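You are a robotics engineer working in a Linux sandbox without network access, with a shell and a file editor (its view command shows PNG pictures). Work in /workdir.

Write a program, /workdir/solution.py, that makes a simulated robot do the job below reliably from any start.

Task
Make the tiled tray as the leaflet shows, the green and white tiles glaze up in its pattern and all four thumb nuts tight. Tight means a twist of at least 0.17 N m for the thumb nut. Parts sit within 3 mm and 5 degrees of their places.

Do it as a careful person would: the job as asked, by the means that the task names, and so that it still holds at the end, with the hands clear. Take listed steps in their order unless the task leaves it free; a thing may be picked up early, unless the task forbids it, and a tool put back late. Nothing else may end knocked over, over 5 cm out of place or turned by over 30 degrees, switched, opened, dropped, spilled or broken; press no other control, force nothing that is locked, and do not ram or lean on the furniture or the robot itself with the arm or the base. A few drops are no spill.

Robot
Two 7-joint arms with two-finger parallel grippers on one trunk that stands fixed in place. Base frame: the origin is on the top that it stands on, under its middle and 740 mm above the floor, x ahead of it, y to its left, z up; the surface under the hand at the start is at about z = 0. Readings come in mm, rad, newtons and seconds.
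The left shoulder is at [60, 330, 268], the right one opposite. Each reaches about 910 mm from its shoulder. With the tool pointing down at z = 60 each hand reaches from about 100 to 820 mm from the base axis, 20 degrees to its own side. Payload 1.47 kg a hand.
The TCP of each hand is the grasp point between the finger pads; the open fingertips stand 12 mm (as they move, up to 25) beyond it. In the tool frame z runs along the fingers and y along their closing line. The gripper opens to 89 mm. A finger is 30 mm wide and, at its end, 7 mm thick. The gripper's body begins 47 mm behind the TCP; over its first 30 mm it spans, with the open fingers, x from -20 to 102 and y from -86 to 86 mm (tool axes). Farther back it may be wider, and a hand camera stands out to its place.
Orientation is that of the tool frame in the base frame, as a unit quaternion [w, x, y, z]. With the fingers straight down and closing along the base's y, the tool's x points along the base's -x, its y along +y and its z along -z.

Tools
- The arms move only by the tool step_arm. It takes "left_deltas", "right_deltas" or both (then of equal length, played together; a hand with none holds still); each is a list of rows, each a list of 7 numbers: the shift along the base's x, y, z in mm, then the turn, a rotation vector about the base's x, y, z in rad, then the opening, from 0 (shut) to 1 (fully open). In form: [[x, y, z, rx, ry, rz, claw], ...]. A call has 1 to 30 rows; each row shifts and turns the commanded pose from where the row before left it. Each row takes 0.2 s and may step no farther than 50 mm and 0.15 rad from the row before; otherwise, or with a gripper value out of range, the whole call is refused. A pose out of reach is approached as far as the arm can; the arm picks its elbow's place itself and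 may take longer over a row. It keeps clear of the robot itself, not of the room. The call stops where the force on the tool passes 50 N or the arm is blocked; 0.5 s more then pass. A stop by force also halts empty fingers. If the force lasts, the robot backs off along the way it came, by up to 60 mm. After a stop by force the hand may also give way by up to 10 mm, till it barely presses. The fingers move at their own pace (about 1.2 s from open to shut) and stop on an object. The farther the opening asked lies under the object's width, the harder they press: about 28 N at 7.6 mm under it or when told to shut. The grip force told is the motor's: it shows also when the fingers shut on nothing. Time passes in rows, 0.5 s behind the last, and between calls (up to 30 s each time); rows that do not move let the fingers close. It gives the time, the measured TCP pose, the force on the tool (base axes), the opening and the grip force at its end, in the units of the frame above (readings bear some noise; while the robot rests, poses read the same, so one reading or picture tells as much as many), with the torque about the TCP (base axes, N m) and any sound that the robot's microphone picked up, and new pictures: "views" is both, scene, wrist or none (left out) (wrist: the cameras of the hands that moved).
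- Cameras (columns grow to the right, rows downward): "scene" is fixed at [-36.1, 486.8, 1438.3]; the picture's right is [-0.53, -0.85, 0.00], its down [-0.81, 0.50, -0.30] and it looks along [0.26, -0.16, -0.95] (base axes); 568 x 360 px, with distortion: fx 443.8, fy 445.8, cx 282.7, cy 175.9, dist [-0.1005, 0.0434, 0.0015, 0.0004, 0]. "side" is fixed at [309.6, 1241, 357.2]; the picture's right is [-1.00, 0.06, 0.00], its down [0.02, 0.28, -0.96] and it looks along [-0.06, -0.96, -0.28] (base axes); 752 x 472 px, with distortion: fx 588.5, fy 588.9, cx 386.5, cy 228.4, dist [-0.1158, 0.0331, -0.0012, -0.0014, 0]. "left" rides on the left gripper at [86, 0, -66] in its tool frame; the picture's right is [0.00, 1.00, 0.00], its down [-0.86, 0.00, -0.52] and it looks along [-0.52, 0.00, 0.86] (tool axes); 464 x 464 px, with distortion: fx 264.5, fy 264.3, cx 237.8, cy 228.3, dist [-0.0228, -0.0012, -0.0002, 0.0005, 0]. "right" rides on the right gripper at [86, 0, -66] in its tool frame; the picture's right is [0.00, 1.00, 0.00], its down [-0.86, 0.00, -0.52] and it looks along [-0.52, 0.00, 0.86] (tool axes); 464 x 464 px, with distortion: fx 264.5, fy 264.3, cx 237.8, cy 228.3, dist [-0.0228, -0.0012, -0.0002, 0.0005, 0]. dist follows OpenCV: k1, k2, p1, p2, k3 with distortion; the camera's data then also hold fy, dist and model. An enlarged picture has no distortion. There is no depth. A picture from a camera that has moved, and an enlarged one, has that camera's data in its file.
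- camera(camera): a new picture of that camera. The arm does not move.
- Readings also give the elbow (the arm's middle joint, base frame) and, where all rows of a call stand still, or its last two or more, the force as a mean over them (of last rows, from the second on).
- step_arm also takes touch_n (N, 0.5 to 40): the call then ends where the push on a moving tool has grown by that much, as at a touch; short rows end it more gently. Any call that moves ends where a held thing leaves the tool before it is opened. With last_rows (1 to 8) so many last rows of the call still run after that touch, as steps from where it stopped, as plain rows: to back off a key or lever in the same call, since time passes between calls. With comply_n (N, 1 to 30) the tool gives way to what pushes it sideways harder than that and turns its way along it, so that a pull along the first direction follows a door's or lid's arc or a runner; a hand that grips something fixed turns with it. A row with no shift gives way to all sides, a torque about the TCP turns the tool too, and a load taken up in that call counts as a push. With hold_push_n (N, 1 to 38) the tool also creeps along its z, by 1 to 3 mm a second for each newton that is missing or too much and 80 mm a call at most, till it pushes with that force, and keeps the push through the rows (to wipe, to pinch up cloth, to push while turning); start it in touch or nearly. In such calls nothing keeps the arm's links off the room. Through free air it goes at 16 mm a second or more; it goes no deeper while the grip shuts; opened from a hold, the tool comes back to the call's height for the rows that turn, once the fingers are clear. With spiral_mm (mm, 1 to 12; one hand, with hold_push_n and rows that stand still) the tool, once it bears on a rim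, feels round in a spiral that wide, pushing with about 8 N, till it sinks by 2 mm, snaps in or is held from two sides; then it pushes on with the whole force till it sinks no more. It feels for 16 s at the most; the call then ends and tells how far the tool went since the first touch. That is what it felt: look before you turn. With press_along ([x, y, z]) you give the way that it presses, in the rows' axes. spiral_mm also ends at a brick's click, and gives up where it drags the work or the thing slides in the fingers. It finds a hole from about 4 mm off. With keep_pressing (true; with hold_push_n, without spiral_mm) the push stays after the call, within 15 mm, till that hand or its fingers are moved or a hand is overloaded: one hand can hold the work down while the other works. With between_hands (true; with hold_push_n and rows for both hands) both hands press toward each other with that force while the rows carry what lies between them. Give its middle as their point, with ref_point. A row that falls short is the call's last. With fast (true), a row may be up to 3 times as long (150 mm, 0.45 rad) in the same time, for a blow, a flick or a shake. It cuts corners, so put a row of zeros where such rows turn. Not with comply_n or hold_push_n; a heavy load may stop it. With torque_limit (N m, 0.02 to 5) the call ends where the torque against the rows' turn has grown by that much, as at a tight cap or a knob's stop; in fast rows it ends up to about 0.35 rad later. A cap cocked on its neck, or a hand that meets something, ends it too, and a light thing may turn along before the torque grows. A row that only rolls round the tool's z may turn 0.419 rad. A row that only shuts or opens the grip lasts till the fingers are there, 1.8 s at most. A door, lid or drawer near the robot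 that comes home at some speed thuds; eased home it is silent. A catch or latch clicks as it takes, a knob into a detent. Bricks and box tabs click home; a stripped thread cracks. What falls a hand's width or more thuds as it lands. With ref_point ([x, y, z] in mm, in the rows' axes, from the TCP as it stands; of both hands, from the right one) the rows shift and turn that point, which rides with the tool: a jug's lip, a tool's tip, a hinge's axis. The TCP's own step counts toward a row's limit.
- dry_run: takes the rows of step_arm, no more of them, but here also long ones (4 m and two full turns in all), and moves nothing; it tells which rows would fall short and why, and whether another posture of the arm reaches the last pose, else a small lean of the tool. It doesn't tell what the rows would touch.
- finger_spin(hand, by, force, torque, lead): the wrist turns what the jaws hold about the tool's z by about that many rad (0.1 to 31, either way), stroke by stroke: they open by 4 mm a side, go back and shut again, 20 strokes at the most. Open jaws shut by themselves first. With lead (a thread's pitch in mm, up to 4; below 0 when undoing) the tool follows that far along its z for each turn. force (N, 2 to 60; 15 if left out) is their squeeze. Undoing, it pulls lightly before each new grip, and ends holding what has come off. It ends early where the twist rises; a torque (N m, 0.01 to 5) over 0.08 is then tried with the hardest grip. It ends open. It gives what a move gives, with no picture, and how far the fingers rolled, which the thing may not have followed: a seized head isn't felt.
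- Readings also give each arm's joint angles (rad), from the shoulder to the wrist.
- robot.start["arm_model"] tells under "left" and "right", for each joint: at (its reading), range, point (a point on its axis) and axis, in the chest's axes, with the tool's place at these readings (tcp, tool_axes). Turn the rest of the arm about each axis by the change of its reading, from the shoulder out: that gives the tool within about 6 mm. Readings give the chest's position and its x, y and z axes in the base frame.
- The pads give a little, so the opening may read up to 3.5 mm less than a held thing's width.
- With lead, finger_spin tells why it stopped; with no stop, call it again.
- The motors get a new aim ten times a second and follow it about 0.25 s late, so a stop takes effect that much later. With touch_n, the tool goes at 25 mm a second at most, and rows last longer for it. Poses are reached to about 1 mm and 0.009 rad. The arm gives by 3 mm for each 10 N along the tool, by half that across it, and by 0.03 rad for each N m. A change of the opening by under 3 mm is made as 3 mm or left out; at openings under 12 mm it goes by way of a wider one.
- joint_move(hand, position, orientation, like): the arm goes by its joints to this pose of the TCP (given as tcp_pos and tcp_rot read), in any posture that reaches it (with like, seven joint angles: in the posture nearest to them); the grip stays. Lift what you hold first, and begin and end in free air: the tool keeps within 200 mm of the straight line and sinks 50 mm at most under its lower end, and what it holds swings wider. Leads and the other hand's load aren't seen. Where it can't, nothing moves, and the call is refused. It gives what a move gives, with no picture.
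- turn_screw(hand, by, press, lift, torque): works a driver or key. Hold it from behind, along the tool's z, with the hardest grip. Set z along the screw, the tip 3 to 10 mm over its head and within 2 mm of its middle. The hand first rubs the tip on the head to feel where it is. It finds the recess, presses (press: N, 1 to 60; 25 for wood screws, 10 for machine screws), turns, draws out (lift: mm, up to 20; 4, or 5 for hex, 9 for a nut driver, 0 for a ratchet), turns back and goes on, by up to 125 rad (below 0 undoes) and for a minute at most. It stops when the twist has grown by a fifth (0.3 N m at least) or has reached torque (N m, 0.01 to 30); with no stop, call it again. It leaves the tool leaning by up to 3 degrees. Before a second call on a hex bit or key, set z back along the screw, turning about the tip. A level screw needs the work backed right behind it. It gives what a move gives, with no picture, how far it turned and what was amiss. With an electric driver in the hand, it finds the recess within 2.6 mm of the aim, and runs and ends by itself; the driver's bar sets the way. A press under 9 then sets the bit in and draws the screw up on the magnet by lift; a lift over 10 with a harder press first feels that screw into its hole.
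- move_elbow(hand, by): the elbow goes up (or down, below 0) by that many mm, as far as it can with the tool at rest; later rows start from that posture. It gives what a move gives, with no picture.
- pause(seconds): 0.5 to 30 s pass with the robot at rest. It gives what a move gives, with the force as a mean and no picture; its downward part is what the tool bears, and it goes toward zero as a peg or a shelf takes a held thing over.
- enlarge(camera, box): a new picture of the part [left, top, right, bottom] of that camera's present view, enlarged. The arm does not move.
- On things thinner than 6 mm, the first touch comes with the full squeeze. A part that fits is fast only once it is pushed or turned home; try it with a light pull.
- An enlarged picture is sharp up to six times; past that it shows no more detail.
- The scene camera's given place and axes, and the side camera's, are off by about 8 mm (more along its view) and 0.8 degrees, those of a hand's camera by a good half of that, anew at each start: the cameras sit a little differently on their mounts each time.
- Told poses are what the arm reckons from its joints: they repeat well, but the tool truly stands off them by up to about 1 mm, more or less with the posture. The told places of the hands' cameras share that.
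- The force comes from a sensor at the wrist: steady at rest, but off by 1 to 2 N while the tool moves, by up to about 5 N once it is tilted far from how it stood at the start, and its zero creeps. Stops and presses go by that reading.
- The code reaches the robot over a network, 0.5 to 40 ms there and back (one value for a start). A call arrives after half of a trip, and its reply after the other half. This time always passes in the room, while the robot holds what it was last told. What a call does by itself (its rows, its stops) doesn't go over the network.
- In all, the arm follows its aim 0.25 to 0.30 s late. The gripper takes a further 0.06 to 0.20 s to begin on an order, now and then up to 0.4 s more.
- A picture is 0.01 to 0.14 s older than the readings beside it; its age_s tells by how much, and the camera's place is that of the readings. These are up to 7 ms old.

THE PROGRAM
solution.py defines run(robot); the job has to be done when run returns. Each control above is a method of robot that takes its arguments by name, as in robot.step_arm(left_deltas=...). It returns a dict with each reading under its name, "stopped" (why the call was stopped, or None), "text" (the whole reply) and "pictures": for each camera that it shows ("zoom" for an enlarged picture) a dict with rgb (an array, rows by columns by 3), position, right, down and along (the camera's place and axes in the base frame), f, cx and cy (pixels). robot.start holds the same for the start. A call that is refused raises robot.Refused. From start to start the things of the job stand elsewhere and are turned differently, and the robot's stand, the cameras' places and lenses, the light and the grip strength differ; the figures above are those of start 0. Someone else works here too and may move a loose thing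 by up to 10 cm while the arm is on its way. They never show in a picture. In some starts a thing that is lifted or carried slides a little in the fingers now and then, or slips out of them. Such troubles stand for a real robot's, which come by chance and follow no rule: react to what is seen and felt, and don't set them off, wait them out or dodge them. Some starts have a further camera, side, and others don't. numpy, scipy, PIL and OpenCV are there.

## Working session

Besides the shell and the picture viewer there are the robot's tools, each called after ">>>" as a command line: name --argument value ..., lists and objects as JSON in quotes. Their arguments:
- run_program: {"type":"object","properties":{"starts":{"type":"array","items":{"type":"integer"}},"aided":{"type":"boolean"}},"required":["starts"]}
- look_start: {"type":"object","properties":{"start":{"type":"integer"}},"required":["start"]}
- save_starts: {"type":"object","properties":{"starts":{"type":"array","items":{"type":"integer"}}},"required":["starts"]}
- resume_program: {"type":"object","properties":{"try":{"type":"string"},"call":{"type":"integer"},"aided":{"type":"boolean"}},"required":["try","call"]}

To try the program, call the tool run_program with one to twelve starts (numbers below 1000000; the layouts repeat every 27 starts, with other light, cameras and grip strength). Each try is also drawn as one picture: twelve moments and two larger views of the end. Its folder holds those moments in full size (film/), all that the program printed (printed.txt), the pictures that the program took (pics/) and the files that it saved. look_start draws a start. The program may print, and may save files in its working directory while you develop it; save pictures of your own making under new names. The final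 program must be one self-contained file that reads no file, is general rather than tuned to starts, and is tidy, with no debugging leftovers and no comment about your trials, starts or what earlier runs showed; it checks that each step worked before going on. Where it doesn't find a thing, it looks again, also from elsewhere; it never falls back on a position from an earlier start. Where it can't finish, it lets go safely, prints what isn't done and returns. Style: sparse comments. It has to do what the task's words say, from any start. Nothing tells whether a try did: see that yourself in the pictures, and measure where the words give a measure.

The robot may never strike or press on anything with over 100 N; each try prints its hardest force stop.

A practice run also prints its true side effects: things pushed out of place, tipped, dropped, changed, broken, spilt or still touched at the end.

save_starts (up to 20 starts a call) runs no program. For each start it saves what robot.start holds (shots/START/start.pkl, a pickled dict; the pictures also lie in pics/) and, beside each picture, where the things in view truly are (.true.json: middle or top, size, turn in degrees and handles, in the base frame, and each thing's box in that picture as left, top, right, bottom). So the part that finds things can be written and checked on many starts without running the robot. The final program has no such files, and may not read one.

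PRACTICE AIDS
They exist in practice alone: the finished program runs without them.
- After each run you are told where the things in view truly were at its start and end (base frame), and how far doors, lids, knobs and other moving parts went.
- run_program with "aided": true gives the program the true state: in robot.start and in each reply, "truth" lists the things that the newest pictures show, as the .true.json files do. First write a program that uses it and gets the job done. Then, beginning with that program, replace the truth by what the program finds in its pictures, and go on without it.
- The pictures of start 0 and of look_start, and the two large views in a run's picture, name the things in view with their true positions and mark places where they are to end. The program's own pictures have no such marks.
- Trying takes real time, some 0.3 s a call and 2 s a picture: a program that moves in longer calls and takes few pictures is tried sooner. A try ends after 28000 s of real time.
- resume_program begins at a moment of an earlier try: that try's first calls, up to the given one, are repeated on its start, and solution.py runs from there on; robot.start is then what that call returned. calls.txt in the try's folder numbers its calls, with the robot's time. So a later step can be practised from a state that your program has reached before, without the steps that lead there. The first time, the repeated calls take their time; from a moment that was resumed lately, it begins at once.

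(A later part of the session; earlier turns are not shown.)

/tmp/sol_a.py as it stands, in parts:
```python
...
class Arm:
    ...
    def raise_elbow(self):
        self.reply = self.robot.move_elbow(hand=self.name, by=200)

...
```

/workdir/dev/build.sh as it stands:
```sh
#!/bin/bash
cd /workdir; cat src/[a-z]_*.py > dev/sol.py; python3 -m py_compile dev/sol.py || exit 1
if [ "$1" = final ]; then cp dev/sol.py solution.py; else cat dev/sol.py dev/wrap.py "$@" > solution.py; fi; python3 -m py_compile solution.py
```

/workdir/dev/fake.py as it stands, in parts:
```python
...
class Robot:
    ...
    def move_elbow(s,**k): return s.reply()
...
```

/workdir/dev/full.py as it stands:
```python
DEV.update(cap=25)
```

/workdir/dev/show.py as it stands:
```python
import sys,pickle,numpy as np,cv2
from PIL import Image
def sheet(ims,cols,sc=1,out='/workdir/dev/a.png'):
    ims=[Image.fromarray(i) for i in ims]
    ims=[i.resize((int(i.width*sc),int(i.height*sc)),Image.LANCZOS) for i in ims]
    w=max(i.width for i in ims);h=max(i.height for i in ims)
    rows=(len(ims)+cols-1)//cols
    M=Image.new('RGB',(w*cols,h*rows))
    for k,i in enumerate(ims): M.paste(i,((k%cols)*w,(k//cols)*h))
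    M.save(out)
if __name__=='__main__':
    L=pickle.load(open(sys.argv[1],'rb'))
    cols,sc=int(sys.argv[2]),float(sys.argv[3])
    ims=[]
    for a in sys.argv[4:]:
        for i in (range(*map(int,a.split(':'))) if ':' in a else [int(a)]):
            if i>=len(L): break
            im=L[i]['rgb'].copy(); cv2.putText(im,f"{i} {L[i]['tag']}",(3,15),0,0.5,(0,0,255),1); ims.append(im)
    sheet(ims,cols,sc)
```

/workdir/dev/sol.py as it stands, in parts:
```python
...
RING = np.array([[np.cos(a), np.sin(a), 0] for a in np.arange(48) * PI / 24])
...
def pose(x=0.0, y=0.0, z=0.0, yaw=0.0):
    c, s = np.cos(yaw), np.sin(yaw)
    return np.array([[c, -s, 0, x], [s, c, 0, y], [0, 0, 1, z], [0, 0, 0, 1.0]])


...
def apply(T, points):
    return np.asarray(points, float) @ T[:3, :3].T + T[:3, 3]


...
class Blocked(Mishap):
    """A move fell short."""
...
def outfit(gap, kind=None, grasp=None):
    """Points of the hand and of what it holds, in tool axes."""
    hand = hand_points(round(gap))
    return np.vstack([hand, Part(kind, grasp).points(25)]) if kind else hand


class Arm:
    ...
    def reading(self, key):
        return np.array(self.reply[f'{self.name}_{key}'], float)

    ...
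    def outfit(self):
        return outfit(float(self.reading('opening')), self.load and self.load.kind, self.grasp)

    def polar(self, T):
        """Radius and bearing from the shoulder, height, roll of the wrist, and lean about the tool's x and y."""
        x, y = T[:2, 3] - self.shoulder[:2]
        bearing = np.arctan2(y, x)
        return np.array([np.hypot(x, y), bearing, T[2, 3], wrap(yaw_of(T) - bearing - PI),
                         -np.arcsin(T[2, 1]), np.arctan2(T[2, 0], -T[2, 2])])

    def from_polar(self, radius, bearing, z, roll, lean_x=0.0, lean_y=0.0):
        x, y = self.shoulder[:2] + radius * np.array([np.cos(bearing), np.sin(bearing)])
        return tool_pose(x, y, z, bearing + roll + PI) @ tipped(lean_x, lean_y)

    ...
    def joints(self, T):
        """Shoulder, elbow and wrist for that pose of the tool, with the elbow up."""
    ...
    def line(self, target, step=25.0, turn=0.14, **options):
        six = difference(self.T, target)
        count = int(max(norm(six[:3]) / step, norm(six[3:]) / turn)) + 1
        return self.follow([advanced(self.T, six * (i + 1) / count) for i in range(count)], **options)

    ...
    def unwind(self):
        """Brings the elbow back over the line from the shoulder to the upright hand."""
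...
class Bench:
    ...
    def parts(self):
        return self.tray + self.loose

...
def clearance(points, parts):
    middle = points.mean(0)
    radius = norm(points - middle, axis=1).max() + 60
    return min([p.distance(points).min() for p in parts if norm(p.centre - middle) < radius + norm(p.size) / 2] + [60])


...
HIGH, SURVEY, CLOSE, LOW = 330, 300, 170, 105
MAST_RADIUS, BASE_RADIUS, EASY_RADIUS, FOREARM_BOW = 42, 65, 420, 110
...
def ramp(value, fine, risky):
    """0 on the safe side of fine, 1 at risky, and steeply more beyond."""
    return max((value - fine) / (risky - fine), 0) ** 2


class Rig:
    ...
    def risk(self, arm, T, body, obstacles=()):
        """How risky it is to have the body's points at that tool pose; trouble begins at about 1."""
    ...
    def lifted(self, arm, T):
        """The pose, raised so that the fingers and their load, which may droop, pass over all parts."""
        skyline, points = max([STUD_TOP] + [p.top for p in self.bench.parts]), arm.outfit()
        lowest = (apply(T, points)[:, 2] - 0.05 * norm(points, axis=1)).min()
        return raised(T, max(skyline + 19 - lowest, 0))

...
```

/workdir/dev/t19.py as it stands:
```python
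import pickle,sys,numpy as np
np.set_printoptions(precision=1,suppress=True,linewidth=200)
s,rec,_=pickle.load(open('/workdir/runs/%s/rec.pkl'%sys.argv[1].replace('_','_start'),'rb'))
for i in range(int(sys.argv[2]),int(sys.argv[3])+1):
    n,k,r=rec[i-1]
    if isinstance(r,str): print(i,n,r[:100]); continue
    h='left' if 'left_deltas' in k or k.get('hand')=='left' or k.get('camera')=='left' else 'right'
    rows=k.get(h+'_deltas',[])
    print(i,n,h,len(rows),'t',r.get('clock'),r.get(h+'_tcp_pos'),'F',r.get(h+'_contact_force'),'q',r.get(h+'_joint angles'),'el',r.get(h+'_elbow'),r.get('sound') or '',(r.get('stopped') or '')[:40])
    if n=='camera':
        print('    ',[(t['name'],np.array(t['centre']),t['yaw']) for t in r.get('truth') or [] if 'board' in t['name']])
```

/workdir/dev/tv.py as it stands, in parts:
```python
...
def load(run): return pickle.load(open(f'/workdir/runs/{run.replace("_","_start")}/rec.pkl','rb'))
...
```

View /workdir/runs/028_start121/film.png

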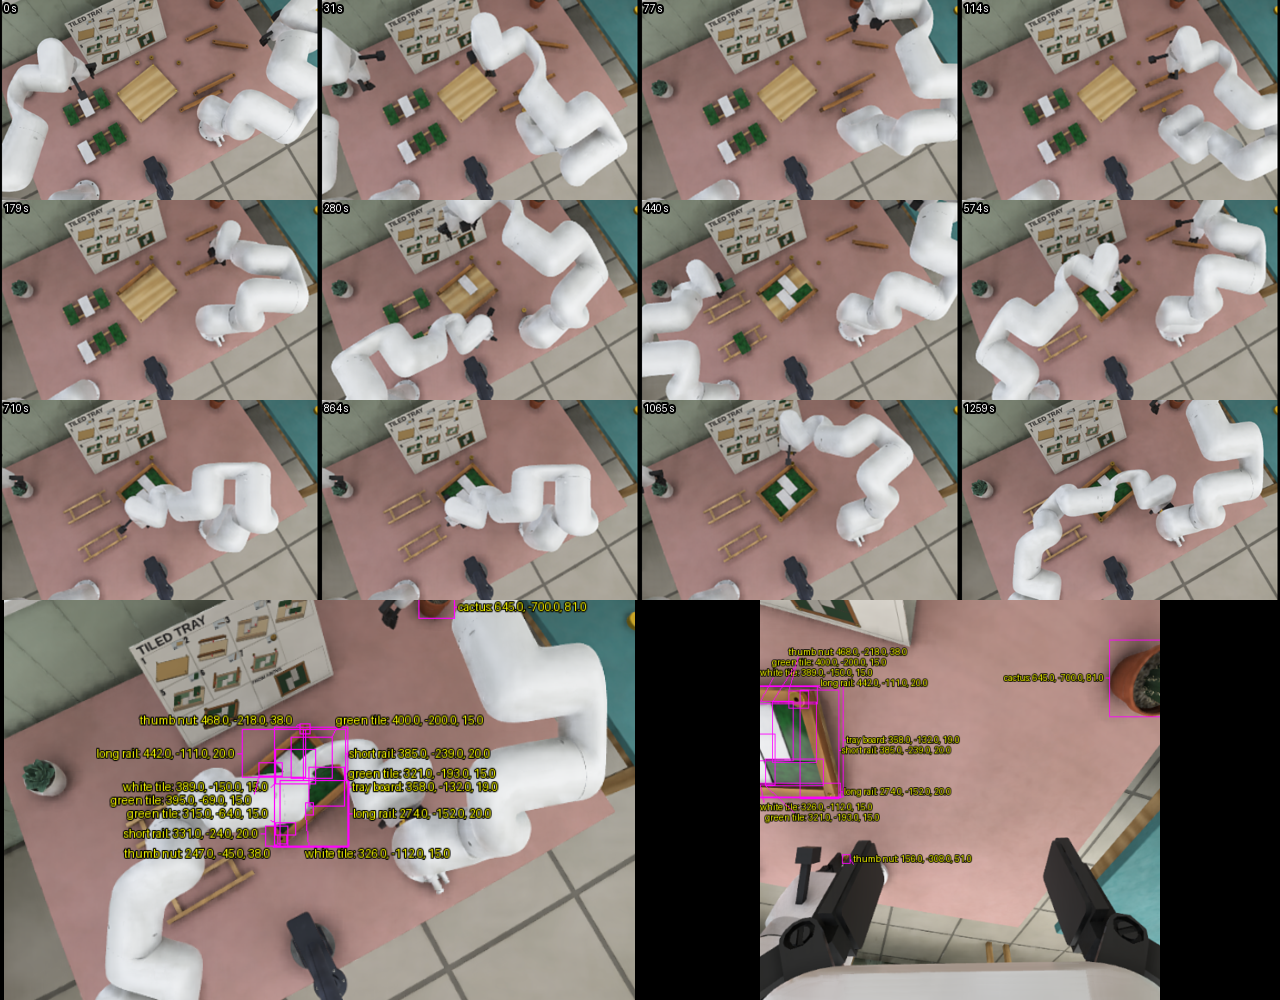

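```bash
cd /workdir && W=230 dev/lg 028_126 150 168; python3 dev/t19.py 028_126 156 173 | cut -c1-200 | grep -v "camera\|\[\]"; grep -h " go " runs/028_*/out.txt runs/027_*/out.txt | awk '{print int($NF/40)*40}' | sort -n | uniq -c; grep " go " runs/028_*/out.txt runs/027_*/out.txt | awk '$NF>160' | sed 's/  */ /g; s/runs.//; s/.out.txt//' | cut -c1-150
```

```text
150 gauge_load L -> ['1.00/0.57/0.38'] grasp(20.4,0.2,-24.1|0.1) 
150 track -> True ['0.98/0.40/0.20'] b(233.7,27.5,0.0|91.4) 
155 touch (279.9,3.3,34.1|-178.6) 3 -> 0.80 F[-0.4 0.6 0.4] dev[ 0.4 -0.7 -3.8] open48.6
156 gauge_load L -> ['1.00/0.32/1.73'] grasp(19.9,0.2,-24.3|0.0 t0.4) 
158 go L (253.9,27.9,170.0|-178.9) r359 roll1.0 rows3 risk 0.04 max 0.04 q35 [-0.1 -0. ] elb 1
160 track -> True ['0.96/0.74/0.15'] b(233.2,27.1,0.0|91.5) 
160 put_in S3
160 move_aside wt(247.9,551.1,12.0|168.2) [[R (20.0,0.0,25.1|-0.0)]]
160 pick L wt(247.9,551.1,12.0|168.2) (-21.1,0.0,28.1|-0.0 t14.3) 0 67.00
160 go L (285.5,543.2,108.0|168.2 t14.3) r310 roll-1.0 rows23 risk 0.62 max 0.85 q35 [-0. -0.] elb 4
165 touch (270.0,546.9,40.1|168.1 t14.3) 0 -> -0.23 F[-0.1 0.3 0. ] dev[-0.1 0.5 -4.3] open66.9
167 set_aside L [[R (20.0,0.0,25.1|-0.0)]] []
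168 gauge_load L -> ['1.00/0.62/0.40'] grasp(13.6,0.4,-32.1|0.6 t14.4) 
168 go L (384.3,-179.2,87.7|-102.7 t14.4) r604 roll2.4 rows45 risk 0.06 max 0.44 q35 [-1.3 -0.9] elb 199
168 go R (520.0,-330.0,330.0|-154.8) r460 roll0.4 rows4 risk 0.07 max 0.07 q35 [0. 0.] elb 1
157 step_arm left 3 t 306.2 [279.9, 3.2, 34.7] F [0.1, 0.1, 0.0] q [1.061, 0.138, -0.079, 2.532, 0.019, 0.469, 0.984] el [109.0, 251.9, 551.2]  
158 step_arm left 3 t 307.3 [279.9, 3.0, 80.9] F [0.2, 0.1, -0.1] q [1.056, 0.007, -0.077, 2.513, -0.002, 0.618, 1.0] el [89.9, 284.9, 561.0]  
159 step_arm left 3 t 308.5 [253.2, 28.3, 169.5] F [0.0, 0.6, -0.1] q [1.047, -0.305, -0.044, 2.531, -0.019, 0.909, 1.035] el [43.1, 363.9, 563.0]  
161 step_arm left 23 t 315.3 [285.2, 542.6, 108.2] F [0.4, 0.2, 0.2] q [0.689, -0.714, -1.264, 2.559, -0.876, 1.279, -0.155] el [-47.0, 483.0, 500.1]  
163 step_arm left 2 t 316.7 [270.5, 546.6, 74.2] F [0.1, 0.1, 0.0] q [0.682, -0.698, -1.372, 2.618, -0.955, 1.173, -0.157] el [-46.9, 484.1, 498.8]  
164 step_arm left 1 t 317.7 [269.9, 547.2, 62.1] F [0.3, 0.3, 0.0] q [0.717, -0.695, -1.428, 2.627, -0.991, 1.143, -0.147] el [-43.0, 488.9, 498.0]  
165 step_arm left 6 t 319.4 [269.9, 547.4, 39.9] F [-0.1, 0.3, 0.0] q [0.799, -0.667, -1.548, 2.63, -1.04, 1.072, -0.119] el [-28.0, 496.0, 498.9]  
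166 step_arm left 1 t 320.8 [269.9, 547.3, 39.9] F [0.2, 0.0, 0.4] q [0.799, -0.667, -1.548, 2.63, -1.04, 1.072, -0.119] el [-28.0, 496.0, 498.9]  
167 step_arm left 4 t 322.1 [270.0, 547.4, 88.3] F [0.1, 0.3, -1.2] q [0.637, -0.71, -1.306, 2.611, -0.923, 1.21, -0.185] el [-55.1, 477.9, 499.0]  
169 step_arm right 4 t 325.0 [520.0, -330.4, 330.8] F [-0.3, -0.5, 0.3] q [0.15, -0.072, -0.143, 1.826, -0.012, 1.381, -0.429] el [92.2, -333.0, 564.0]  
170 step_arm left 30 t 331.6 [293.2, -36.0, 87.8] F [0.3, 0.5, -0.9] q [3.016, -0.621, -1.943, 2.089, -0.529, 1.126, 0.71] el [251.0, 305.2, 495.0]  
171 step_arm left 15 t 335.1 [385.1, -180.2, 88.8] F [0.0, 0.1, -0.6] q [3.061, -1.398, -1.604, 1.733, -1.367, 1.26, 2.985] el [352.0, 301.1, 316.9]  
172 step_arm left 4 t 336.5 [383.3, -179.1, 42.8] F [0.2, 0.2, -0.7] q [3.06, -1.501, -1.637, 1.747, -1.478, 1.243, 3.0] el [355.9, 302.0, 285.0]  
173 step_arm left 15 t 339.8 [383.6, -179.3, 27.5] F [0.4, 0.0, 0.4] q [3.061, -1.548, -1.639, 1.742, -1.524, 1.25, 3.0] el [356.0, 300.9, 271.1]  stopped in row 14 (left hand): the force
   2381 0
    483 40
     72 80
     18 120
     15 160
      2 200
      3 240
      1 280
      1 320
028_start123: 64 118 go R (365.4,-197.9,94.4|-111.5 t25.8) r333 roll0.8 rows17 risk 0.03 max 0.83 q35 [-0.5 -0.4] elb 182
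028_start123: 124 230 go L (147.1,109.8,165.0|131.5) r237 roll0.3 rows1 risk 0.07 max 0.07 q35 [0.7 0.6] elb 179
028_start123: 126 231 go L (130.0,129.4,101.4|130.7) r212 roll0.4 rows2 risk 0.66 max 0.66 q35 [0.7 0.6] elb 181
028_start124: 146 242 go L (443.5,43.6,88.9|97.1 t26.5) r478 roll-0.8 rows42 risk 0.09 max 1.76 q35 [-1.1 -0.4] elb 191
028_start126: 168 322 go L (384.3,-179.2,87.7|-102.7 t14.4) r604 roll2.4 rows45 risk 0.06 max 0.44 q35 [-1.3 -0.9] elb 199
028_start126: 177 345 go L (253.1,30.5,170.0|-170.2) r356 roll1.2 rows10 risk 0.04 max 0.22 q35 [-1.6 -1.4] elb 283
027_start109: 121 253 go L (154.2,633.5,136.5|-21.3) r318 roll1.5 rows41 risk 0.08 max 0.66 q35 [-0.7 -0.6] elb 173
027_start109: 498 868 MISHAP the green tile does not go into its place
027_start109: 678 1181 MISHAP the short rail does not go into its place
027_start109: 806 1412 MISHAP the short rail does not go into its place
027_start113: 62 101 go L (316.3,297.8,95.5|-169.9) r258 roll0.3 rows16 risk 0.02 max 0.09 q35 [1.7 1.2] elb 221
027_start113: 135 219 go L (282.2,289.9,85.1|99.7) r226 roll-1.2 rows20 risk 0.21 max 0.28 q35 [-1.4 -1.2] elb 331
027_start113: 145 237 go L (299.5,301.7,170.0|145.0) r241 roll-0.5 rows6 risk 0.03 max 0.27 q35 [-1.1 -1. ] elb 248
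027_start113: 262 450 go L (170.7,105.4,86.2|-147.6) r250 roll1.7 rows38 risk 0.06 max 0.33 q35 [-1.1 -1. ] elb 245
027_start114: 337 529 go L (90.5,-115.2,89.0|154.2 t25.8) r446 roll1.1 rows20 risk 0.17 max 0.17 q35 [1.2 0.7] elb 244
027_start117: 5 2 go R (266.4,-471.1,330.0|-139.9) r250 roll1.3 rows18 risk 8.58 max 8.58 q35 [-0.7 -0.5] elb 191
027_start117: 9 10 go R (410.6,-97.6,300.0|-50.2) r421 roll1.7 rows12 risk 0.16 max 7.31 q35 [-0.5 -0.4] elb 195
027_start117: 19 21 go R (411.3,-96.6,300.0|-50.0) r422 roll1.7 rows12 risk 0.12 max 7.18 q35 [-0.5 -0.4] elb 194
027_start117: 26 29 go R (516.4,-24.9,300.0|-72.5) r549 roll1.3 rows16 risk 0.07 max 7.87 q35 [-0.5 -0.4] elb 194
027_start117: 33 39 go R (430.4,-159.5,300.0|-140.1) r408 roll0.3 rows10 risk 0.12 max 7.57 q35 [-0.5 -0.4] elb 193
027_start119: 442 732 go R (344.0,-260.9,84.2|-179.7) r292 roll-0.2 rows13 risk 0.03 max 0.03 q35 [1.8 0.9] elb 197
027_start125: 364 566 go L (355.9,279.1,97.3|172.4) r300 roll0.0 rows16 risk 0.03 max 0.03 q35 [1.7 0.9] elb 189
027_start125: 385 607 go L (354.8,280.2,92.4|172.6 t1.7) r299 roll0.0 rows2 risk 0.03 max 0.03 q35 [1. 0.8] elb 174
027_start125: 406 645 go L (355.0,279.5,89.5|172.7 t3.6) r299 roll0.0 rows2 risk 0.03 max 0.03 q35 [1.1 0.8] elb 167
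027_start134: 5 3 go L (187.3,109.9,300.0|22.5) r254 roll-1.7 rows7 risk 0.05 max 0.62 q35 [-0.7 -0.6] elb 231
```

```bash
cd /workdir && W=200 dev/lg 028_121 44 75 "unwind"; W=200 dev/lg 028_133 326 352 "unwind"
```

```text
44 - gone tn(243.6,-346.2,0.0|76.5) 
44 + new lr(241.0,-452.5,0.0|89.0) 
44 go L (538.0,21.5,300.0|38.0) r569 roll-1.9 rows9 risk 0.09 max 0.09 q35 [-0. -0.] elb 1
46 + new gt(424.6,245.9,12.0|-177.9) 
46 go R (315.6,204.3,300.0|134.9) r592 roll-1.9 rows22 risk 0.10 max 0.10 q35 [-0.4 -0.2] elb 50
46 go L (499.4,466.1,330.0|122.7) r460 roll-1.3 rows12 risk 0.19 max 0.19 q35 [ 0.2 -0.1] elb 13
49 + new wt(228.1,247.8,12.0|3.8) 
49 put_in S0
49 pick R lr(241.0,-452.5,0.0|89.0) (-38.0,0.0,31.4|-0.0) 0 36.00
49 go R (240.4,-490.5,101.4|89.0) r242 roll-0.9 rows22 risk 0.94 max 0.94 q35 [ 0.4 -0.2] elb 26
54 touch (241.1,-489.7,31.4|89.0) 0 -> -0.80 F[ 0.1 -0.4 -0.1] dev[ 0.6 -0. 0.3] open35.9
55 forget lr(241.8,-451.7,0.0|89.0)
55 MISHAP the fingers missed the long rail
55 free_hands
56 go R (375.4,-141.1,170.0|156.6) r368 roll-0.9 rows11 risk 0.04 max 0.53 q35 [-0.4 -0.4] elb 67
58 track -> True ['1.00/1.00/0.12'] b(356.8,-132.6,0.0|103.9) 
58 go R (320.5,-452.8,300.0|179.2) r288 roll0.4 rows9 risk 0.33 max 0.33 q35 [0.1 0. ] elb 4
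62 + new lr(291.0,-434.8,0.0|86.2) 
62 examine lr(291.0,-434.8,0.0|86.2)
62 go R (283.9,-451.3,165.0|66.6) r255 roll-1.5 rows15 risk 0.47 max 0.47 q35 [-0.3 -0.2] elb 63
64 go R (307.4,-442.0,165.0|156.5) r272 roll0.0 rows12 risk 0.30 max 0.45 q35 [0.1 0.1] elb 18
66 go R (298.1,-418.4,165.0|-113.3) r254 roll1.5 rows12 risk 0.38 max 0.38 q35 [-0.2 -0.1] elb 37
68 rummage [view] long rail -> [0.91274863 lr(292.0,-433.8,-4.0|86.9)] 
68 RECOG 0.86 lr(292.2,-435.6,0.5|86.1 t3.3) None 
68 examine -> True clutter 0
68 go R (349.3,-113.9,170.0|-68.4) r361 roll1.3 rows9 risk 0.05 max 0.26 q35 [-0.5 -0.4] elb 109
70 track -> True ['1.00/1.00/0.12'] b(356.4,-132.8,0.0|103.9) 
70 put_in S0
70 pick R lr(291.7,-435.6,0.0|86.1) (-38.0,0.0,31.4|-0.0) 3.14 36.00
70 go R (294.2,-397.7,101.4|-93.9) r244 roll1.8 rows8 risk 0.25 max 0.25 q35 [-0.1 -0.1] elb 13
75 touch (293.5,-397.4,31.4|-93.9) 0 -> -0.50 F[ 0. -0.3 -0.3] dev[-0.1 -0.3 2.9] open35.5
328 pick L gt(50.6,729.7,0.0|177.9) (0.0,0.0,25.1|-0.0) 0 67.00
330 go L (50.6,729.7,95.1|177.9) r400 roll-1.6 rows2 risk 0.07 max 0.07 q35 [-0.1 -0. ] elb 3
335 touch (51.6,729.9,25.1|177.9) 0 -> 0.26 F[0. 0.1 0.1] dev[-0.3 0.7 0.8] open68.5
336 forget gt(51.6,729.9,0.0|177.9)
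336 MISHAP the fingers missed the green tile
336 free_hands
337 go R (315.5,99.0,170.0|167.8) r499 roll-1.2 rows11 risk 0.05 max 0.97 q35 [-0.2 -0.1] elb 59
339 track -> True ['0.96/0.63/0.11'] b(295.7,103.6,0.0|29.8) 
339 go L (125.3,757.4,300.0|-159.6) r432 roll-1.1 rows6 risk 0.05 max 0.20 q35 [-0.1 0. ] elb 1
341 + new gt(142.1,751.4,12.0|179.8) 
341 examine gt(142.1,751.4,12.0|179.8)
341 go L (146.8,749.3,136.5|155.1) r428 roll-1.8 rows7 risk 0.11 max 0.11 q35 [0. 0.] elb 0
343 go L (147.0,753.2,136.5|-159.8) r432 roll-1.0 rows6 risk 0.24 max 0.24 q35 [-0.1 -0. ] elb 0
345 go L (137.5,753.6,136.5|-24.7) r431 roll1.3 rows18 risk 0.17 max 0.25 q35 [-0.1 0. ] elb 0
347 rummage [view] green tile -> [0.91681516 gt(141.1,750.4,2.6|-0.0)] 
347 RECOG 0.90 gt(139.5,750.0,-0.1|-0.0 t1.8) None 
347 examine -> True clutter 16
347 go R (315.5,99.3,170.0|167.8) r500 roll-1.2 rows1 risk 0.05 max 0.05 q35 [ 0.1 -0. ] elb 5
349 track -> True ['0.96/0.63/0.11'] b(295.7,103.5,0.0|29.7) 
349 put_in S6
349 pick L gt(139.3,749.9,0.0|-0.0) (0.0,0.0,25.1|-0.0) 0 67.00
349 go L (139.3,749.9,95.1|-0.0) r427 roll1.8 rows4 risk 0.15 max 0.15 q35 [0.2 0. ] elb 1
```

```bash
cd /workdir && grep -n -B4 -A4 "move_elbow" keep/*/*.py dev/e*.py | head -40; cat > dev/t37.py <<'EOF'
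import glob,pickle,numpy as np
np.set_printoptions(precision=2,suppress=True,linewidth=200)
c=0
for f in sorted(glob.glob('/workdir/runs/0[012][0-9]_*/rec.pkl'))[:60]:
    try: rec=pickle.load(open(f,'rb'))[1]
    except Exception: continue
    last=None
    for i,(n,k,r) in enumerate(rec):
        if n=='move_elbow' and c<25:
            h=k['hand']; c+=1
            if isinstance(r,str): print(f,r); continue
            print(f[14:-8],i,k['by'],np.array(last[h+'_tcp_pos']),np.array(last[h+'_joint angles'])[[2,4]],last[h+'_elbow'],'->',np.array(r[h+'_joint angles'])[[2,4]],r[h+'_elbow'],np.array(r[h+'_tcp_pos'])-last[h+'_tcp_pos'],r['stopped'])
        if isinstance(r,dict) and 'left_elbow' in r: last=r
EOF
timeout 500 python3 dev/t37.py
```

```text
(no output)
```

```bash
cd /workdir; ls runs | awk -F_ '{print $1}' | uniq -c | tr '\n' ' '; ls runs/*/rec.pkl | wc -l; grep -l "move_elbow" runs/*/calls.txt | head -20; grep -rn "move_elbow" dev/*.py keep/*/*.py | head; grep -h "move_elbow" runs/*/calls.txt | head -8 | cut -c1-200; grep -h "elbow" runs/*/out.txt | head -12 | cut -c1-200
```

```text
      1 002       1 004       1 005       1 006       1 007       1 008       2 009       2 010       6 011       2 012       3 013       1 014       8 015       8 016       8 017       1 018       1 019       1 020       8 021      12 022       1 023      12 024       4 025       8 026      12 027      12 028       6 f 41
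runs/013_start1/calls.txt
runs/013_start13/calls.txt
runs/013_start4/calls.txt
runs/014_start13/calls.txt
dev/fake.py:31:    def move_elbow(s,**k): return s.reply()
dev/t37.py:9:        if n=='move_elbow' and c<25:
7 7.3 s move_elbow
11 10.1 s move_elbow
23 33.8 s move_elbow
26 35.8 s move_elbow
82 150.7 s move_elbow
87 161.4 s move_elbow
90 168.9 s move_elbow
98 186.2 s move_elbow
left_elbow: [-48.0, 174.8, 497.9]
left_elbow: [-48.0, 174.8, 497.9]
right_elbow: [187.9, -79.1, 365
['stopped', 'text', 'clock', 'left_tcp_pos', 'left_tcp_rot', 'left_contact_force', 'left_torque', 'left_opening', 'left_grasp_force', 'left_joint angles', 'left_elbow', 'right_tcp_pos', 'right_tcp_rot
left_elbow: [-48.0, 175.0, 498.2]
left_elbow: [-48.0, 175.0, 498.2]
right_elbow: [194.0,
['stopped', 'text', 'clock', 'left_tcp_pos', 'left_tcp_rot', 'left_contact_force', 'left_torque', 'left_opening', 'left_grasp_force', 'left_joint angles', 'left_elbow', 'right_tcp_pos', 'right_tcp_rot
left_elbow: [-47.9, 175.9, 498.0]
left_elbow: [-49.0, 176.1, 497.8]
right_elbow: [190.0,
['stopped', 'text', 'clock', 'left_tcp_pos', 'left_tcp_rot', 'left_contact_force', 'left_torque', 'left_opening', 'left_grasp_force', 'left_joint angles', 'left_elbow', 'right_tcp_pos', 'right_tcp_rot
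```

```bash
cd /workdir && cat > solution.py <<'EOF'
import numpy as np
def run(robot):
    def show(r): print(r.get('clock'), r['left_tcp_pos'], r['left_joint angles'], r['left_elbow'], r['left_opening'], r.get('stopped'), [(k, r[k]) for k in r if ' hand ' in k or 'elbow ' in k])
    show(robot.start)
    for by in (150, 150):
        try: r = robot.move_elbow(hand='left', by=by); show(r); print(r['text'][:200])
        except robot.Refused as e: print(e)
EOF
sed -n 166,169p runs/028_start126/calls.txt
```

```text
166 320.8 s step_arm
167 322.1 s step_arm
168 322.4 s camera
169 325.0 s step_arm
```

>>> resume_program --try "028_start126" --call 167

```text
start 126: the program ran to its end; ended at 324 s after 2 calls; force stops 0; side effects: tt tile is still touched; picture: runs/029_start126/film.png
truly, at the start (base frame, mm): tray board middle [261.0, 202.0, 19.0], turned 92.0 degrees; long rail middle [239.0, -103.0, 10.0], turned -96.0 degrees; short rail middle [503.0, -222.0, 10.0], turned -60.0 degrees; long rail middle [316.0, -139.0, 10.0], turned -96.0 degrees; short rail middle [448.0, 162.0, 10.0], turned 86.0 degrees; white tile middle [381.0, 480.0, 17.0], turned -7.0 degrees; white tile middle [250.0, 551.0, 17.0], turned -12.0 degrees; green tile middle [216.0, 391.0, 17.0], turned -12.0 degrees; green tile middle [233.0, 471.0, 17.0], turned -12.0 degrees; green tile middle [371.0, 399.0, 17.0], turned -7.0 degrees; green tile middle [391.0, 562.0, 17.0], turned -7.0 degrees; thumb nut middle [370.0, -34.0, 8.0], turned -4.0 degrees; thumb nut middle [504.0, 122.0, 8.0], turned -13.0 degrees; thumb nut middle [136.0, -157.0, 8.0], turned 111.0 degrees; thumb nut middle [396.0, -89.0, 8.0], turned 178.0 degrees; tile rest middle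 [381.0, 480.0, 6.0], turned -97.0 degrees
truly, at the end (base frame, mm): tray board middle [233.0, 27.0, 19.0], turned 91.0 degrees; long rail middle [320.0, 28.0, 20.0], turned -89.0 degrees; short rail middle [503.0, -222.0, 10.0], turned -60.0 degrees; long rail middle [147.0, 25.0, 20.0], turned -89.0 degrees; short rail middle [448.0, 162.0, 10.0], turned 86.0 degrees; white tile middle [259.0, 3.0, 15.0], turned 1.0 degrees; white tile middle [250.0, 552.0, 65.0], turned -12.0 degrees; green tile middle [216.0, 391.0, 17.0], turned -12.0 degrees; green tile middle [233.0, 471.0, 17.0], turned -12.0 degrees; green tile middle [371.0, 399.0, 17.0], turned -7.0 degrees; green tile middle [391.0, 562.0, 17.0], turned -7.0 degrees; thumb nut middle [370.0, -34.0, 8.0], turned -4.0 degrees; thumb nut middle [504.0, 122.0, 8.0], turned -13.0 degrees; thumb nut middle [136.0, -157.0, 8.0], turned 111.0 degrees; thumb nut middle [396.0, -89.0, 8.0], turned 178.0 degrees; tile rest middle [233.0, 471.0, 6.0], turned -102.0 degrees
322.1 [270.0, 547.6, 88.5] [0.637, -0.71, -1.306, 2.611, -0.923, 1.21, -0.185] [-55.2, 478.0, 499.0] 49.3 None []
323.6 [269.9, 547.5, 88.1] [-0.045, -0.243, -0.654, 2.67, -0.445, 0.878, -0.564] [28.9, 361.1, 562.0] 49.3 None [('left hand out of reach, approached as far as the arm can', 'row 1')]
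clock: 323.6
left_tcp_pos: [269.9, 547.5, 88.1]
left_tcp_rot: [-0.013, 0.987, -0.105, -0.123]
left_contact_force: [0.3, 0.5, -0.7]
left_torque: [-0.07, 0.04, 0.02]
left_opening: 49.3
left_grasp_force:
324.5 [270.0, 547.7, 88.5] [-0.044, -0.244, -0.658, 2.67, -0.447, 0.88, -0.564] [28.0, 361.0, 562.0] 49.3 None [('left hand out of reach, approached as far as the arm can', 'row 1')]
clock: 324.5
left_tcp_pos: [270.0, 547.7, 88.5]
left_tcp_rot: [-0.013, 0.987, -0.105, -0.123]
left_contact_force: [0.2, 0.3, -0.7]
left_torque: [-0.05, 0.03, 0.01]
left_opening: 49.3
left_grasp_force:
```

```bash
cd /workdir && python3 - <<'EOF'
import sys
sys.path.insert(0,'/workdir/dev'); from ed import Ed
Ed('a').r("from collections import namedtuple\n","from collections import namedtuple\nfrom contextlib import suppress\n").w()
Ed('b').r('''    def spin(self, angle, torque):''','''    def raise_elbow(self):
        sag = self.joints(self.T)[1][2] - self.reading('elbow')[2]
        if sag > 35:
            self.reply = self.robot.move_elbow(hand=self.name, by=min(float(sag), 150))

    def spin(self, angle, torque):''').w()
Ed('d').d('rise','''
    def rise(self, arm):
        """Lifts the hand clear of the parts."""
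        for _ in range(4):
            with suppress(Blocked):
                target = self.lifted(arm, arm.T)
                if target[2, 3] > arm.T[2, 3] + 2:
                    arm.line(target, 16)
                return
            self.edge_away(arm)
        raise Blocked(f'the {arm.name} hand could not be lifted')

    def edge_away(self, arm):
        """Frees a blocked arm by a short move; safe ones that lead toward the open table are tried first."""
        ahead, body = arm.from_polar(EASY_RADIUS, -0.5 * arm.outward, CLOSE, 0), arm.outfit()
        aims = [pose(*32 * direction[:2], 6) @ arm.T for direction in RING[::4]] + [arm.T @ pose(z=-32)]
        aims.sort(key=lambda T: self.risk(arm, T, body, self.bench.parts) + 0.003 * norm((T - ahead)[:3, 3])
                  + ramp(clearance(apply(T, body), self.bench.parts), 3, -3))
        for T in aims[:7]:
            with suppress(Blocked):
                if arm.line(T, 8, touch_n=6):
                    return
''').r('''            arm.line(poses[reached - 4] if reached >= 4 else start)
''','''            arm.line(poses[reached - 4] if reached >= 4 else start)
            if not reached:
                self.edge_away(arm)
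''').r('''                arm.unwind()
''','''                arm.unwind()
        arm.raise_elbow()
''').w()
EOF
cat > dev/t38.py <<'EOF'
from tv import *
rows=[]
for d in sorted(glob.glob('/workdir/runs/028_*')):
    s,rec,_=pickle.load(open(d+'/rec.pkl','rb'))
    class R: start=s
    A={h:Arm(R,h) for h in ('left','right')}; worst=(0,)
    for i,(n,k,r) in enumerate(rec):
        if isinstance(r,dict) and 'left_tcp_pos' in r:
            for h,a in A.items():
                if h+'_deltas' in k:
                    a.reply=r; sag=a.joints(a.T)[1][2]-a.reading('elbow')[2]; rows.append(sag)
                    worst=max(worst,(round(sag),i+1,h,round(a.polar(a.T)[0]),round(a.T[2,3])))
    print(d[-12:],worst)
print(np.histogram(rows,[-100,-30,-10,10,20,35,50,80,150,400]))
EOF
dev/build.sh dev/full.py; cd dev; python3 t38.py; cat mkres.py
```

```text
028_start110 (46, 48, 'left', 240, 301)
028_start115 (39, 113, 'left', 333, 107)
028_start118 (90, 574, 'left', 472, 61)
028_start120 (43, 22, 'left', 304, 299)
028_start121 (61, 592, 'left', 645, 84)
028_start122 (57, 52, 'left', 242, 177)
028_start123 (94, 694, 'right', 574, 169)
028_start124 (96, 154, 'left', 484, 171)
028_start126 (221, 178, 'left', 356, 170)
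028_start127 (38, 393, 'right', 300, 171)
028_start133 (104, 117, 'left', 312, 101)
028_start144 (100, 276, 'left', 235, 95)
(array([   0,    0, 6040,  340,   90,   50,   74,   15,    9]), array([-100,  -30,  -10,   10,   20,   35,   50,   80,  150,  400]))
# mkres.py RUN CALL -> dev/res.py ; resume at the printed call
import sys,pickle,base64
S=pickle.load(open('/workdir/runs/%s/states.pkl'%sys.argv[1].replace('_','_start'),'rb')); i=max(k for k in S if k<=int(sys.argv[2])); print('call',i)
open('/workdir/dev/res.py','w').write("DEV['state']=pickle.loads(zlib.decompress(base64.b64decode(%r)))\n"%base64.b64encode(S[i]))
```

```bash
cd /workdir && python3 dev/mkres.py 028_121 566 && dev/build.sh dev/full.py dev/res.py && ls -la solution.py
```

```text
call 566
-rw-r--r-- 1 agent agent 213589 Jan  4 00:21 solution.py
```

>>> resume_program --try "028_start121" --call 566

```text
start 121: the program ran to its end; ended at 1421 s after 64 calls; force stops 0; side effects: none; picture: runs/030_start121/film.png
truly, at the start (base frame, mm): tray board middle [357.0, -133.0, 19.0], turned 104.0 degrees; long rail middle [200.0, -352.0, 10.0], turned 88.0 degrees; short rail middle [514.0, -533.0, 10.0], turned 90.0 degrees; long rail middle [242.0, -453.0, 10.0], turned -91.0 degrees; short rail middle [391.0, -637.0, 10.0], turned 55.0 degrees; white tile middle [428.0, 162.0, 17.0], turned 2.0 degrees; white tile middle [229.0, 247.0, 17.0], turned 4.0 degrees; green tile middle [240.0, 84.0, 17.0], turned 4.0 degrees; green tile middle [235.0, 165.0, 17.0], turned 4.0 degrees; green tile middle [431.0, 80.0, 17.0], turned 2.0 degrees; green tile middle [425.0, 244.0, 17.0], turned 2.0 degrees; thumb nut middle [519.0, -157.0, 8.0], turned -63.0 degrees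; thumb nut middle [511.0, -234.0, 8.0], turned 109.0 degrees; thumb nut middle [152.0, -337.0, 8.0], turned 116.0 degrees; thumb nut middle [423.0, -345.0, 8.0], turned -17.0 degrees; tile rest middle [428.0, 162.0, 6.0], turned -88.0 degrees
truly, at the end (base frame, mm): tray board middle [357.0, -131.0, 19.0], turned 104.0 degrees; long rail middle [274.0, -150.0, 20.0], turned -76.0 degrees; short rail middle [383.0, -238.0, 20.0], turned -167.0 degrees; long rail middle [441.0, -111.0, 20.0], turned -76.0 degrees; short rail middle [331.0, -23.0, 20.0], turned 13.0 degrees; white tile middle [388.0, -149.0, 15.0], turned -166.0 degrees; white tile middle [326.0, -111.0, 15.0], turned -167.0 degrees; green tile middle [321.0, -192.0, 15.0], turned 103.0 degrees; green tile middle [315.0, -63.0, 15.0], turned 13.0 degrees; green tile middle [399.0, -199.0, 15.0], turned 14.0 degrees; green tile middle [395.0, -68.0, 15.0], turned -77.0 degrees; thumb nut middle [467.0, -218.0, 38.0], turned 49.0 degrees; thumb nut middle [414.0, -2.0, 38.0], turned 51.0 degrees; thumb nut middle [300.0, -259.0, 38.0], turned 109.0 degrees; thumb nut middle [247.0, -43.0, 38.0], turned 57.0 degrees; leaflet middle [668.0, -145.0, 133.0], turned -88.0 degrees
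sim 1421 real 315 cpu 7 placed 14 tight 4
```

```bash
cd /workdir && W=200 dev/lg 030_121 0 32; python3 dev/t19.py 030_121 7 14 | cut -c1-200 | grep -v "camera\|\[\]"
```

```text
0 put_in S13
0 move_aside tn(151.8,-336.7,0.0|102.0) [[R (0.0,0.0,31.4|-0.0)]]
0 pick L tn(151.8,-336.7,0.0|102.0) (-18.0,0.0,31.4|-0.0 t25.8) 1.57 40.00
0 go L (199.2,-326.6,94.4|-168.0 t25.8) r671 roll1.6 rows20 risk 0.11 max 0.11 q35 [-0.2 -0. ] elb 4
0 go R (499.4,-465.7,330.0|-162.2) r460 roll0.6 rows10 risk 0.04 max 0.04 q35 [0.4 0.1] elb 32
5 KEY left hand  row 1 (row 1: the arm would meet the robot's body; short by 10.0 mm and 0.0 rad)
6 touch (170.7,-332.6,31.4|-166.5 t25.8) 0 -> 0.14 F[1.1 1.2 0.3] dev[0.5 0.7 1. ] open40.2
8 KEY left hand  row 2 (row 2: the arm would meet the robot's body; short by 11.0 mm and 0.0 rad)
10 set_aside L [[R (0.0,0.0,31.4|-0.0)]] []
11 gauge_load L -> ['0.78/0.59/1.63', '0.81/0.60/1.58', '0.81/0.60/1.59'] grasp(0.9,-0.0,-35.1|0.0 t24.9) 
11 go L (185.1,13.6,98.5|-166.4 t24.9) r340 roll1.4 rows11 risk 0.03 max 0.08 q35 [0.3 0.2] elb 33
14 touch (185.1,13.6,31.4|-166.4 t24.9) 6 -> 0.35 F[1.2 0.9 0.5] dev[ 0.7 -0.2 2.9] open21.1
17 pick L tn(170.6,9.6,0.0|-166.2) (0.0,0.0,31.4|-0.0) 5.76 40.00
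17 go L (170.6,9.6,101.4|163.8) r339 roll1.0 rows7 risk 0.03 max 0.03 q35 [0.3 0.6] elb 10
22 touch (167.7,8.8,31.4|166.4) 0 -> -0.36 F[0.6 0. 0.1] dev[-0.4 0.8 -5. ] open38.2
24 go L (313.2,-233.2,98.0|164.1) r618 roll0.9 rows9 risk 0.07 max 0.07 q35 [0.6 0.2] elb 40
26 gauge_load L -> ['1.00/0.56/0.89'] grasp(-0.5,-0.1,-31.3|-0.0 t0.5) 
26 track -> True ['0.83/0.37/0.08'] b(357.8,-130.5,0.0|103.9) 
32 touch (300.0,-258.7,61.3|163.9 t0.5) -2 -> 5.60 F[ 0.5 -0.1 0. ] dev[-0. -0.2 -5.1] open21.1
7 step_arm left 1 t 1230.2 [171.0, -332.0, 31.5] F [0.9, 1.2, 0.3] q [1.073, 0.995, 0.321, 1.201, 0.211, 1.018, 1.381] el [176.0, 82.0, 386.0]  
8 step_arm left 5 t 1231.2 [170.8, -332.3, 48.3] F [1.2, 0.9, -0.1] q [1.072, 0.967, 0.323, 1.203, 0.211, 1.042, 1.391] el [174.2, 85.0, 393.0]  
9 step_arm left 5 t 1233.1 [186.8, -305.1, 53.8] F [1.2, 1.1, -0.1] q [1.011, 0.876, 0.33, 1.349, 0.23, 1.005, 1.34] el [182.0, 103.2, 418.0]  
10 step_arm left 3 t 1234.2 [186.5, -304.6, 98.7] F [1.2, 0.6, -0.3] q [1.005, 0.806, 0.335, 1.333, 0.234, 1.084, 1.37] el [177.0, 113.1, 435.2]  
12 step_arm left 11 t 1237.6 [185.6, 13.5, 98.3] F [1.0, 0.9, 0.0] q [0.623, -0.094, 0.351, 2.559, 0.564, 0.916, 0.799] el [67.0, 303.1, 563.9]  
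13 step_arm left 5 t 1239.2 [185.1, 13.8, 47.0] F [1.0, 1.0, -0.2] q [0.632, 0.063, 0.365, 2.581, 0.597, 0.744, 0.744] el [103.1, 274.9, 557.0]  
14 step_arm left 15 t 1242.3 [185.8, 13.4, 31.8] F [1.2, 0.9, 0.5] q [0.634, 0.115, 0.367, 2.581, 0.604, 0.693, 0.724] el [115.1, 265.9, 553.0]  stopped in row 13 (left hand): the force
```

```bash
cd /workdir && ls runs/028_start110 runs/028_start110/film | head -40; cat dev/inject.py; for d in runs/028_*; do echo -n "${d: -3} "; grep "confirm [wg]t.*True" $d/out.txt | tail -6 | sed 's/.*rel(\([^|]*\),10.0|\([^)]*\)).*/(\1|\2)/' | tr '\n' ' '; echo; done
```

```text
runs/028_start110:
calls.txt
film
film.png
out.txt
pics
printed.txt
rec.pkl
solution.py
states.pkl

runs/028_start110/film:
00_0s.png
01_32s.png
02_70s.png
03_121s.png
04_198s.png
05_338s.png
06_483s.png
07_666s.png
08_823s.png
09_1022s.png
10_1198s.png
11_1476s.png
DEV.update(skip_tighten=True, cap=45, seed=2)
INJ = dict(rng=None, rows=None, done=set())
_pick2 = Assembly.pick
def pick2(j, arm, part, *a):
    INJ['rng'] = rng = INJ['rng'] or np.random.default_rng(int(abs(SPY.r.start['left_joint angles'][0]) * 1e3) + DEV.get('seed', 0))
    INJ['rows'] = None
    if len(j.bench.placed) not in INJ['done']:
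        INJ['done'].add(len(j.bench.placed)); INJ['rows'] = int(3 + rng.exponential(9))
    return _pick2(j, arm, part, *a)
Assembly.pick = pick2
_follow = Arm.follow
def follow(arm, poses, gaps=None, **o):
    n = INJ['rows']
    if arm.load and n is not None:
        if n < len(poses) or o:
            INJ['rows'] = None; rng = INJ['rng']
            if n and not o: _follow(arm, poses[:n], gaps and gaps[:n])
            if not arm.load.is_tile and rng.random() < .6 and clearance(arm.T[None, :3, 3] * [1, 1, 0], JOB.bench.tray) > 30:
                rot = [0, rng.uniform(.3, .7), 0] if arm.load.material == BRASS else [rng.choice([-.6, .6]), 0, 0]
                T = raised(arm.T, 5); _follow(arm, [T @ twist([0, 0, 0, *np.array(rot) * k / 6]) for k in range(1, 7)])
            g = arm.gap; _follow(arm, [arm.T], [arm.load.size[1] + 22]); _follow(arm, [raised(arm.T, 12), raised(arm.T, 25)]); _follow(arm, [arm.T], [g])
            P('INJECT', arm.load.kind, fT(arm.T)); raise Mishap('X')
        INJ['rows'] -= len(poses)
    return _follow(arm, poses, gaps, **o)
Arm.follow = follow
110 
115 
118 
120 
121 
122 
123 
124 
126 
127 
133 
144 
```

```bash
cd /workdir && sed -i 's/seed=2/seed=3/' dev/inject.py && rm -rf keep/src_031 && cp -r src keep/src_031 && dev/build.sh dev/inject.py; rm -rf runs/02[1-5]_*/rec.pkl; df -h /workdir | tail -1
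```

```text
/dev/vda        252G  3.7G   78G   5% /
```

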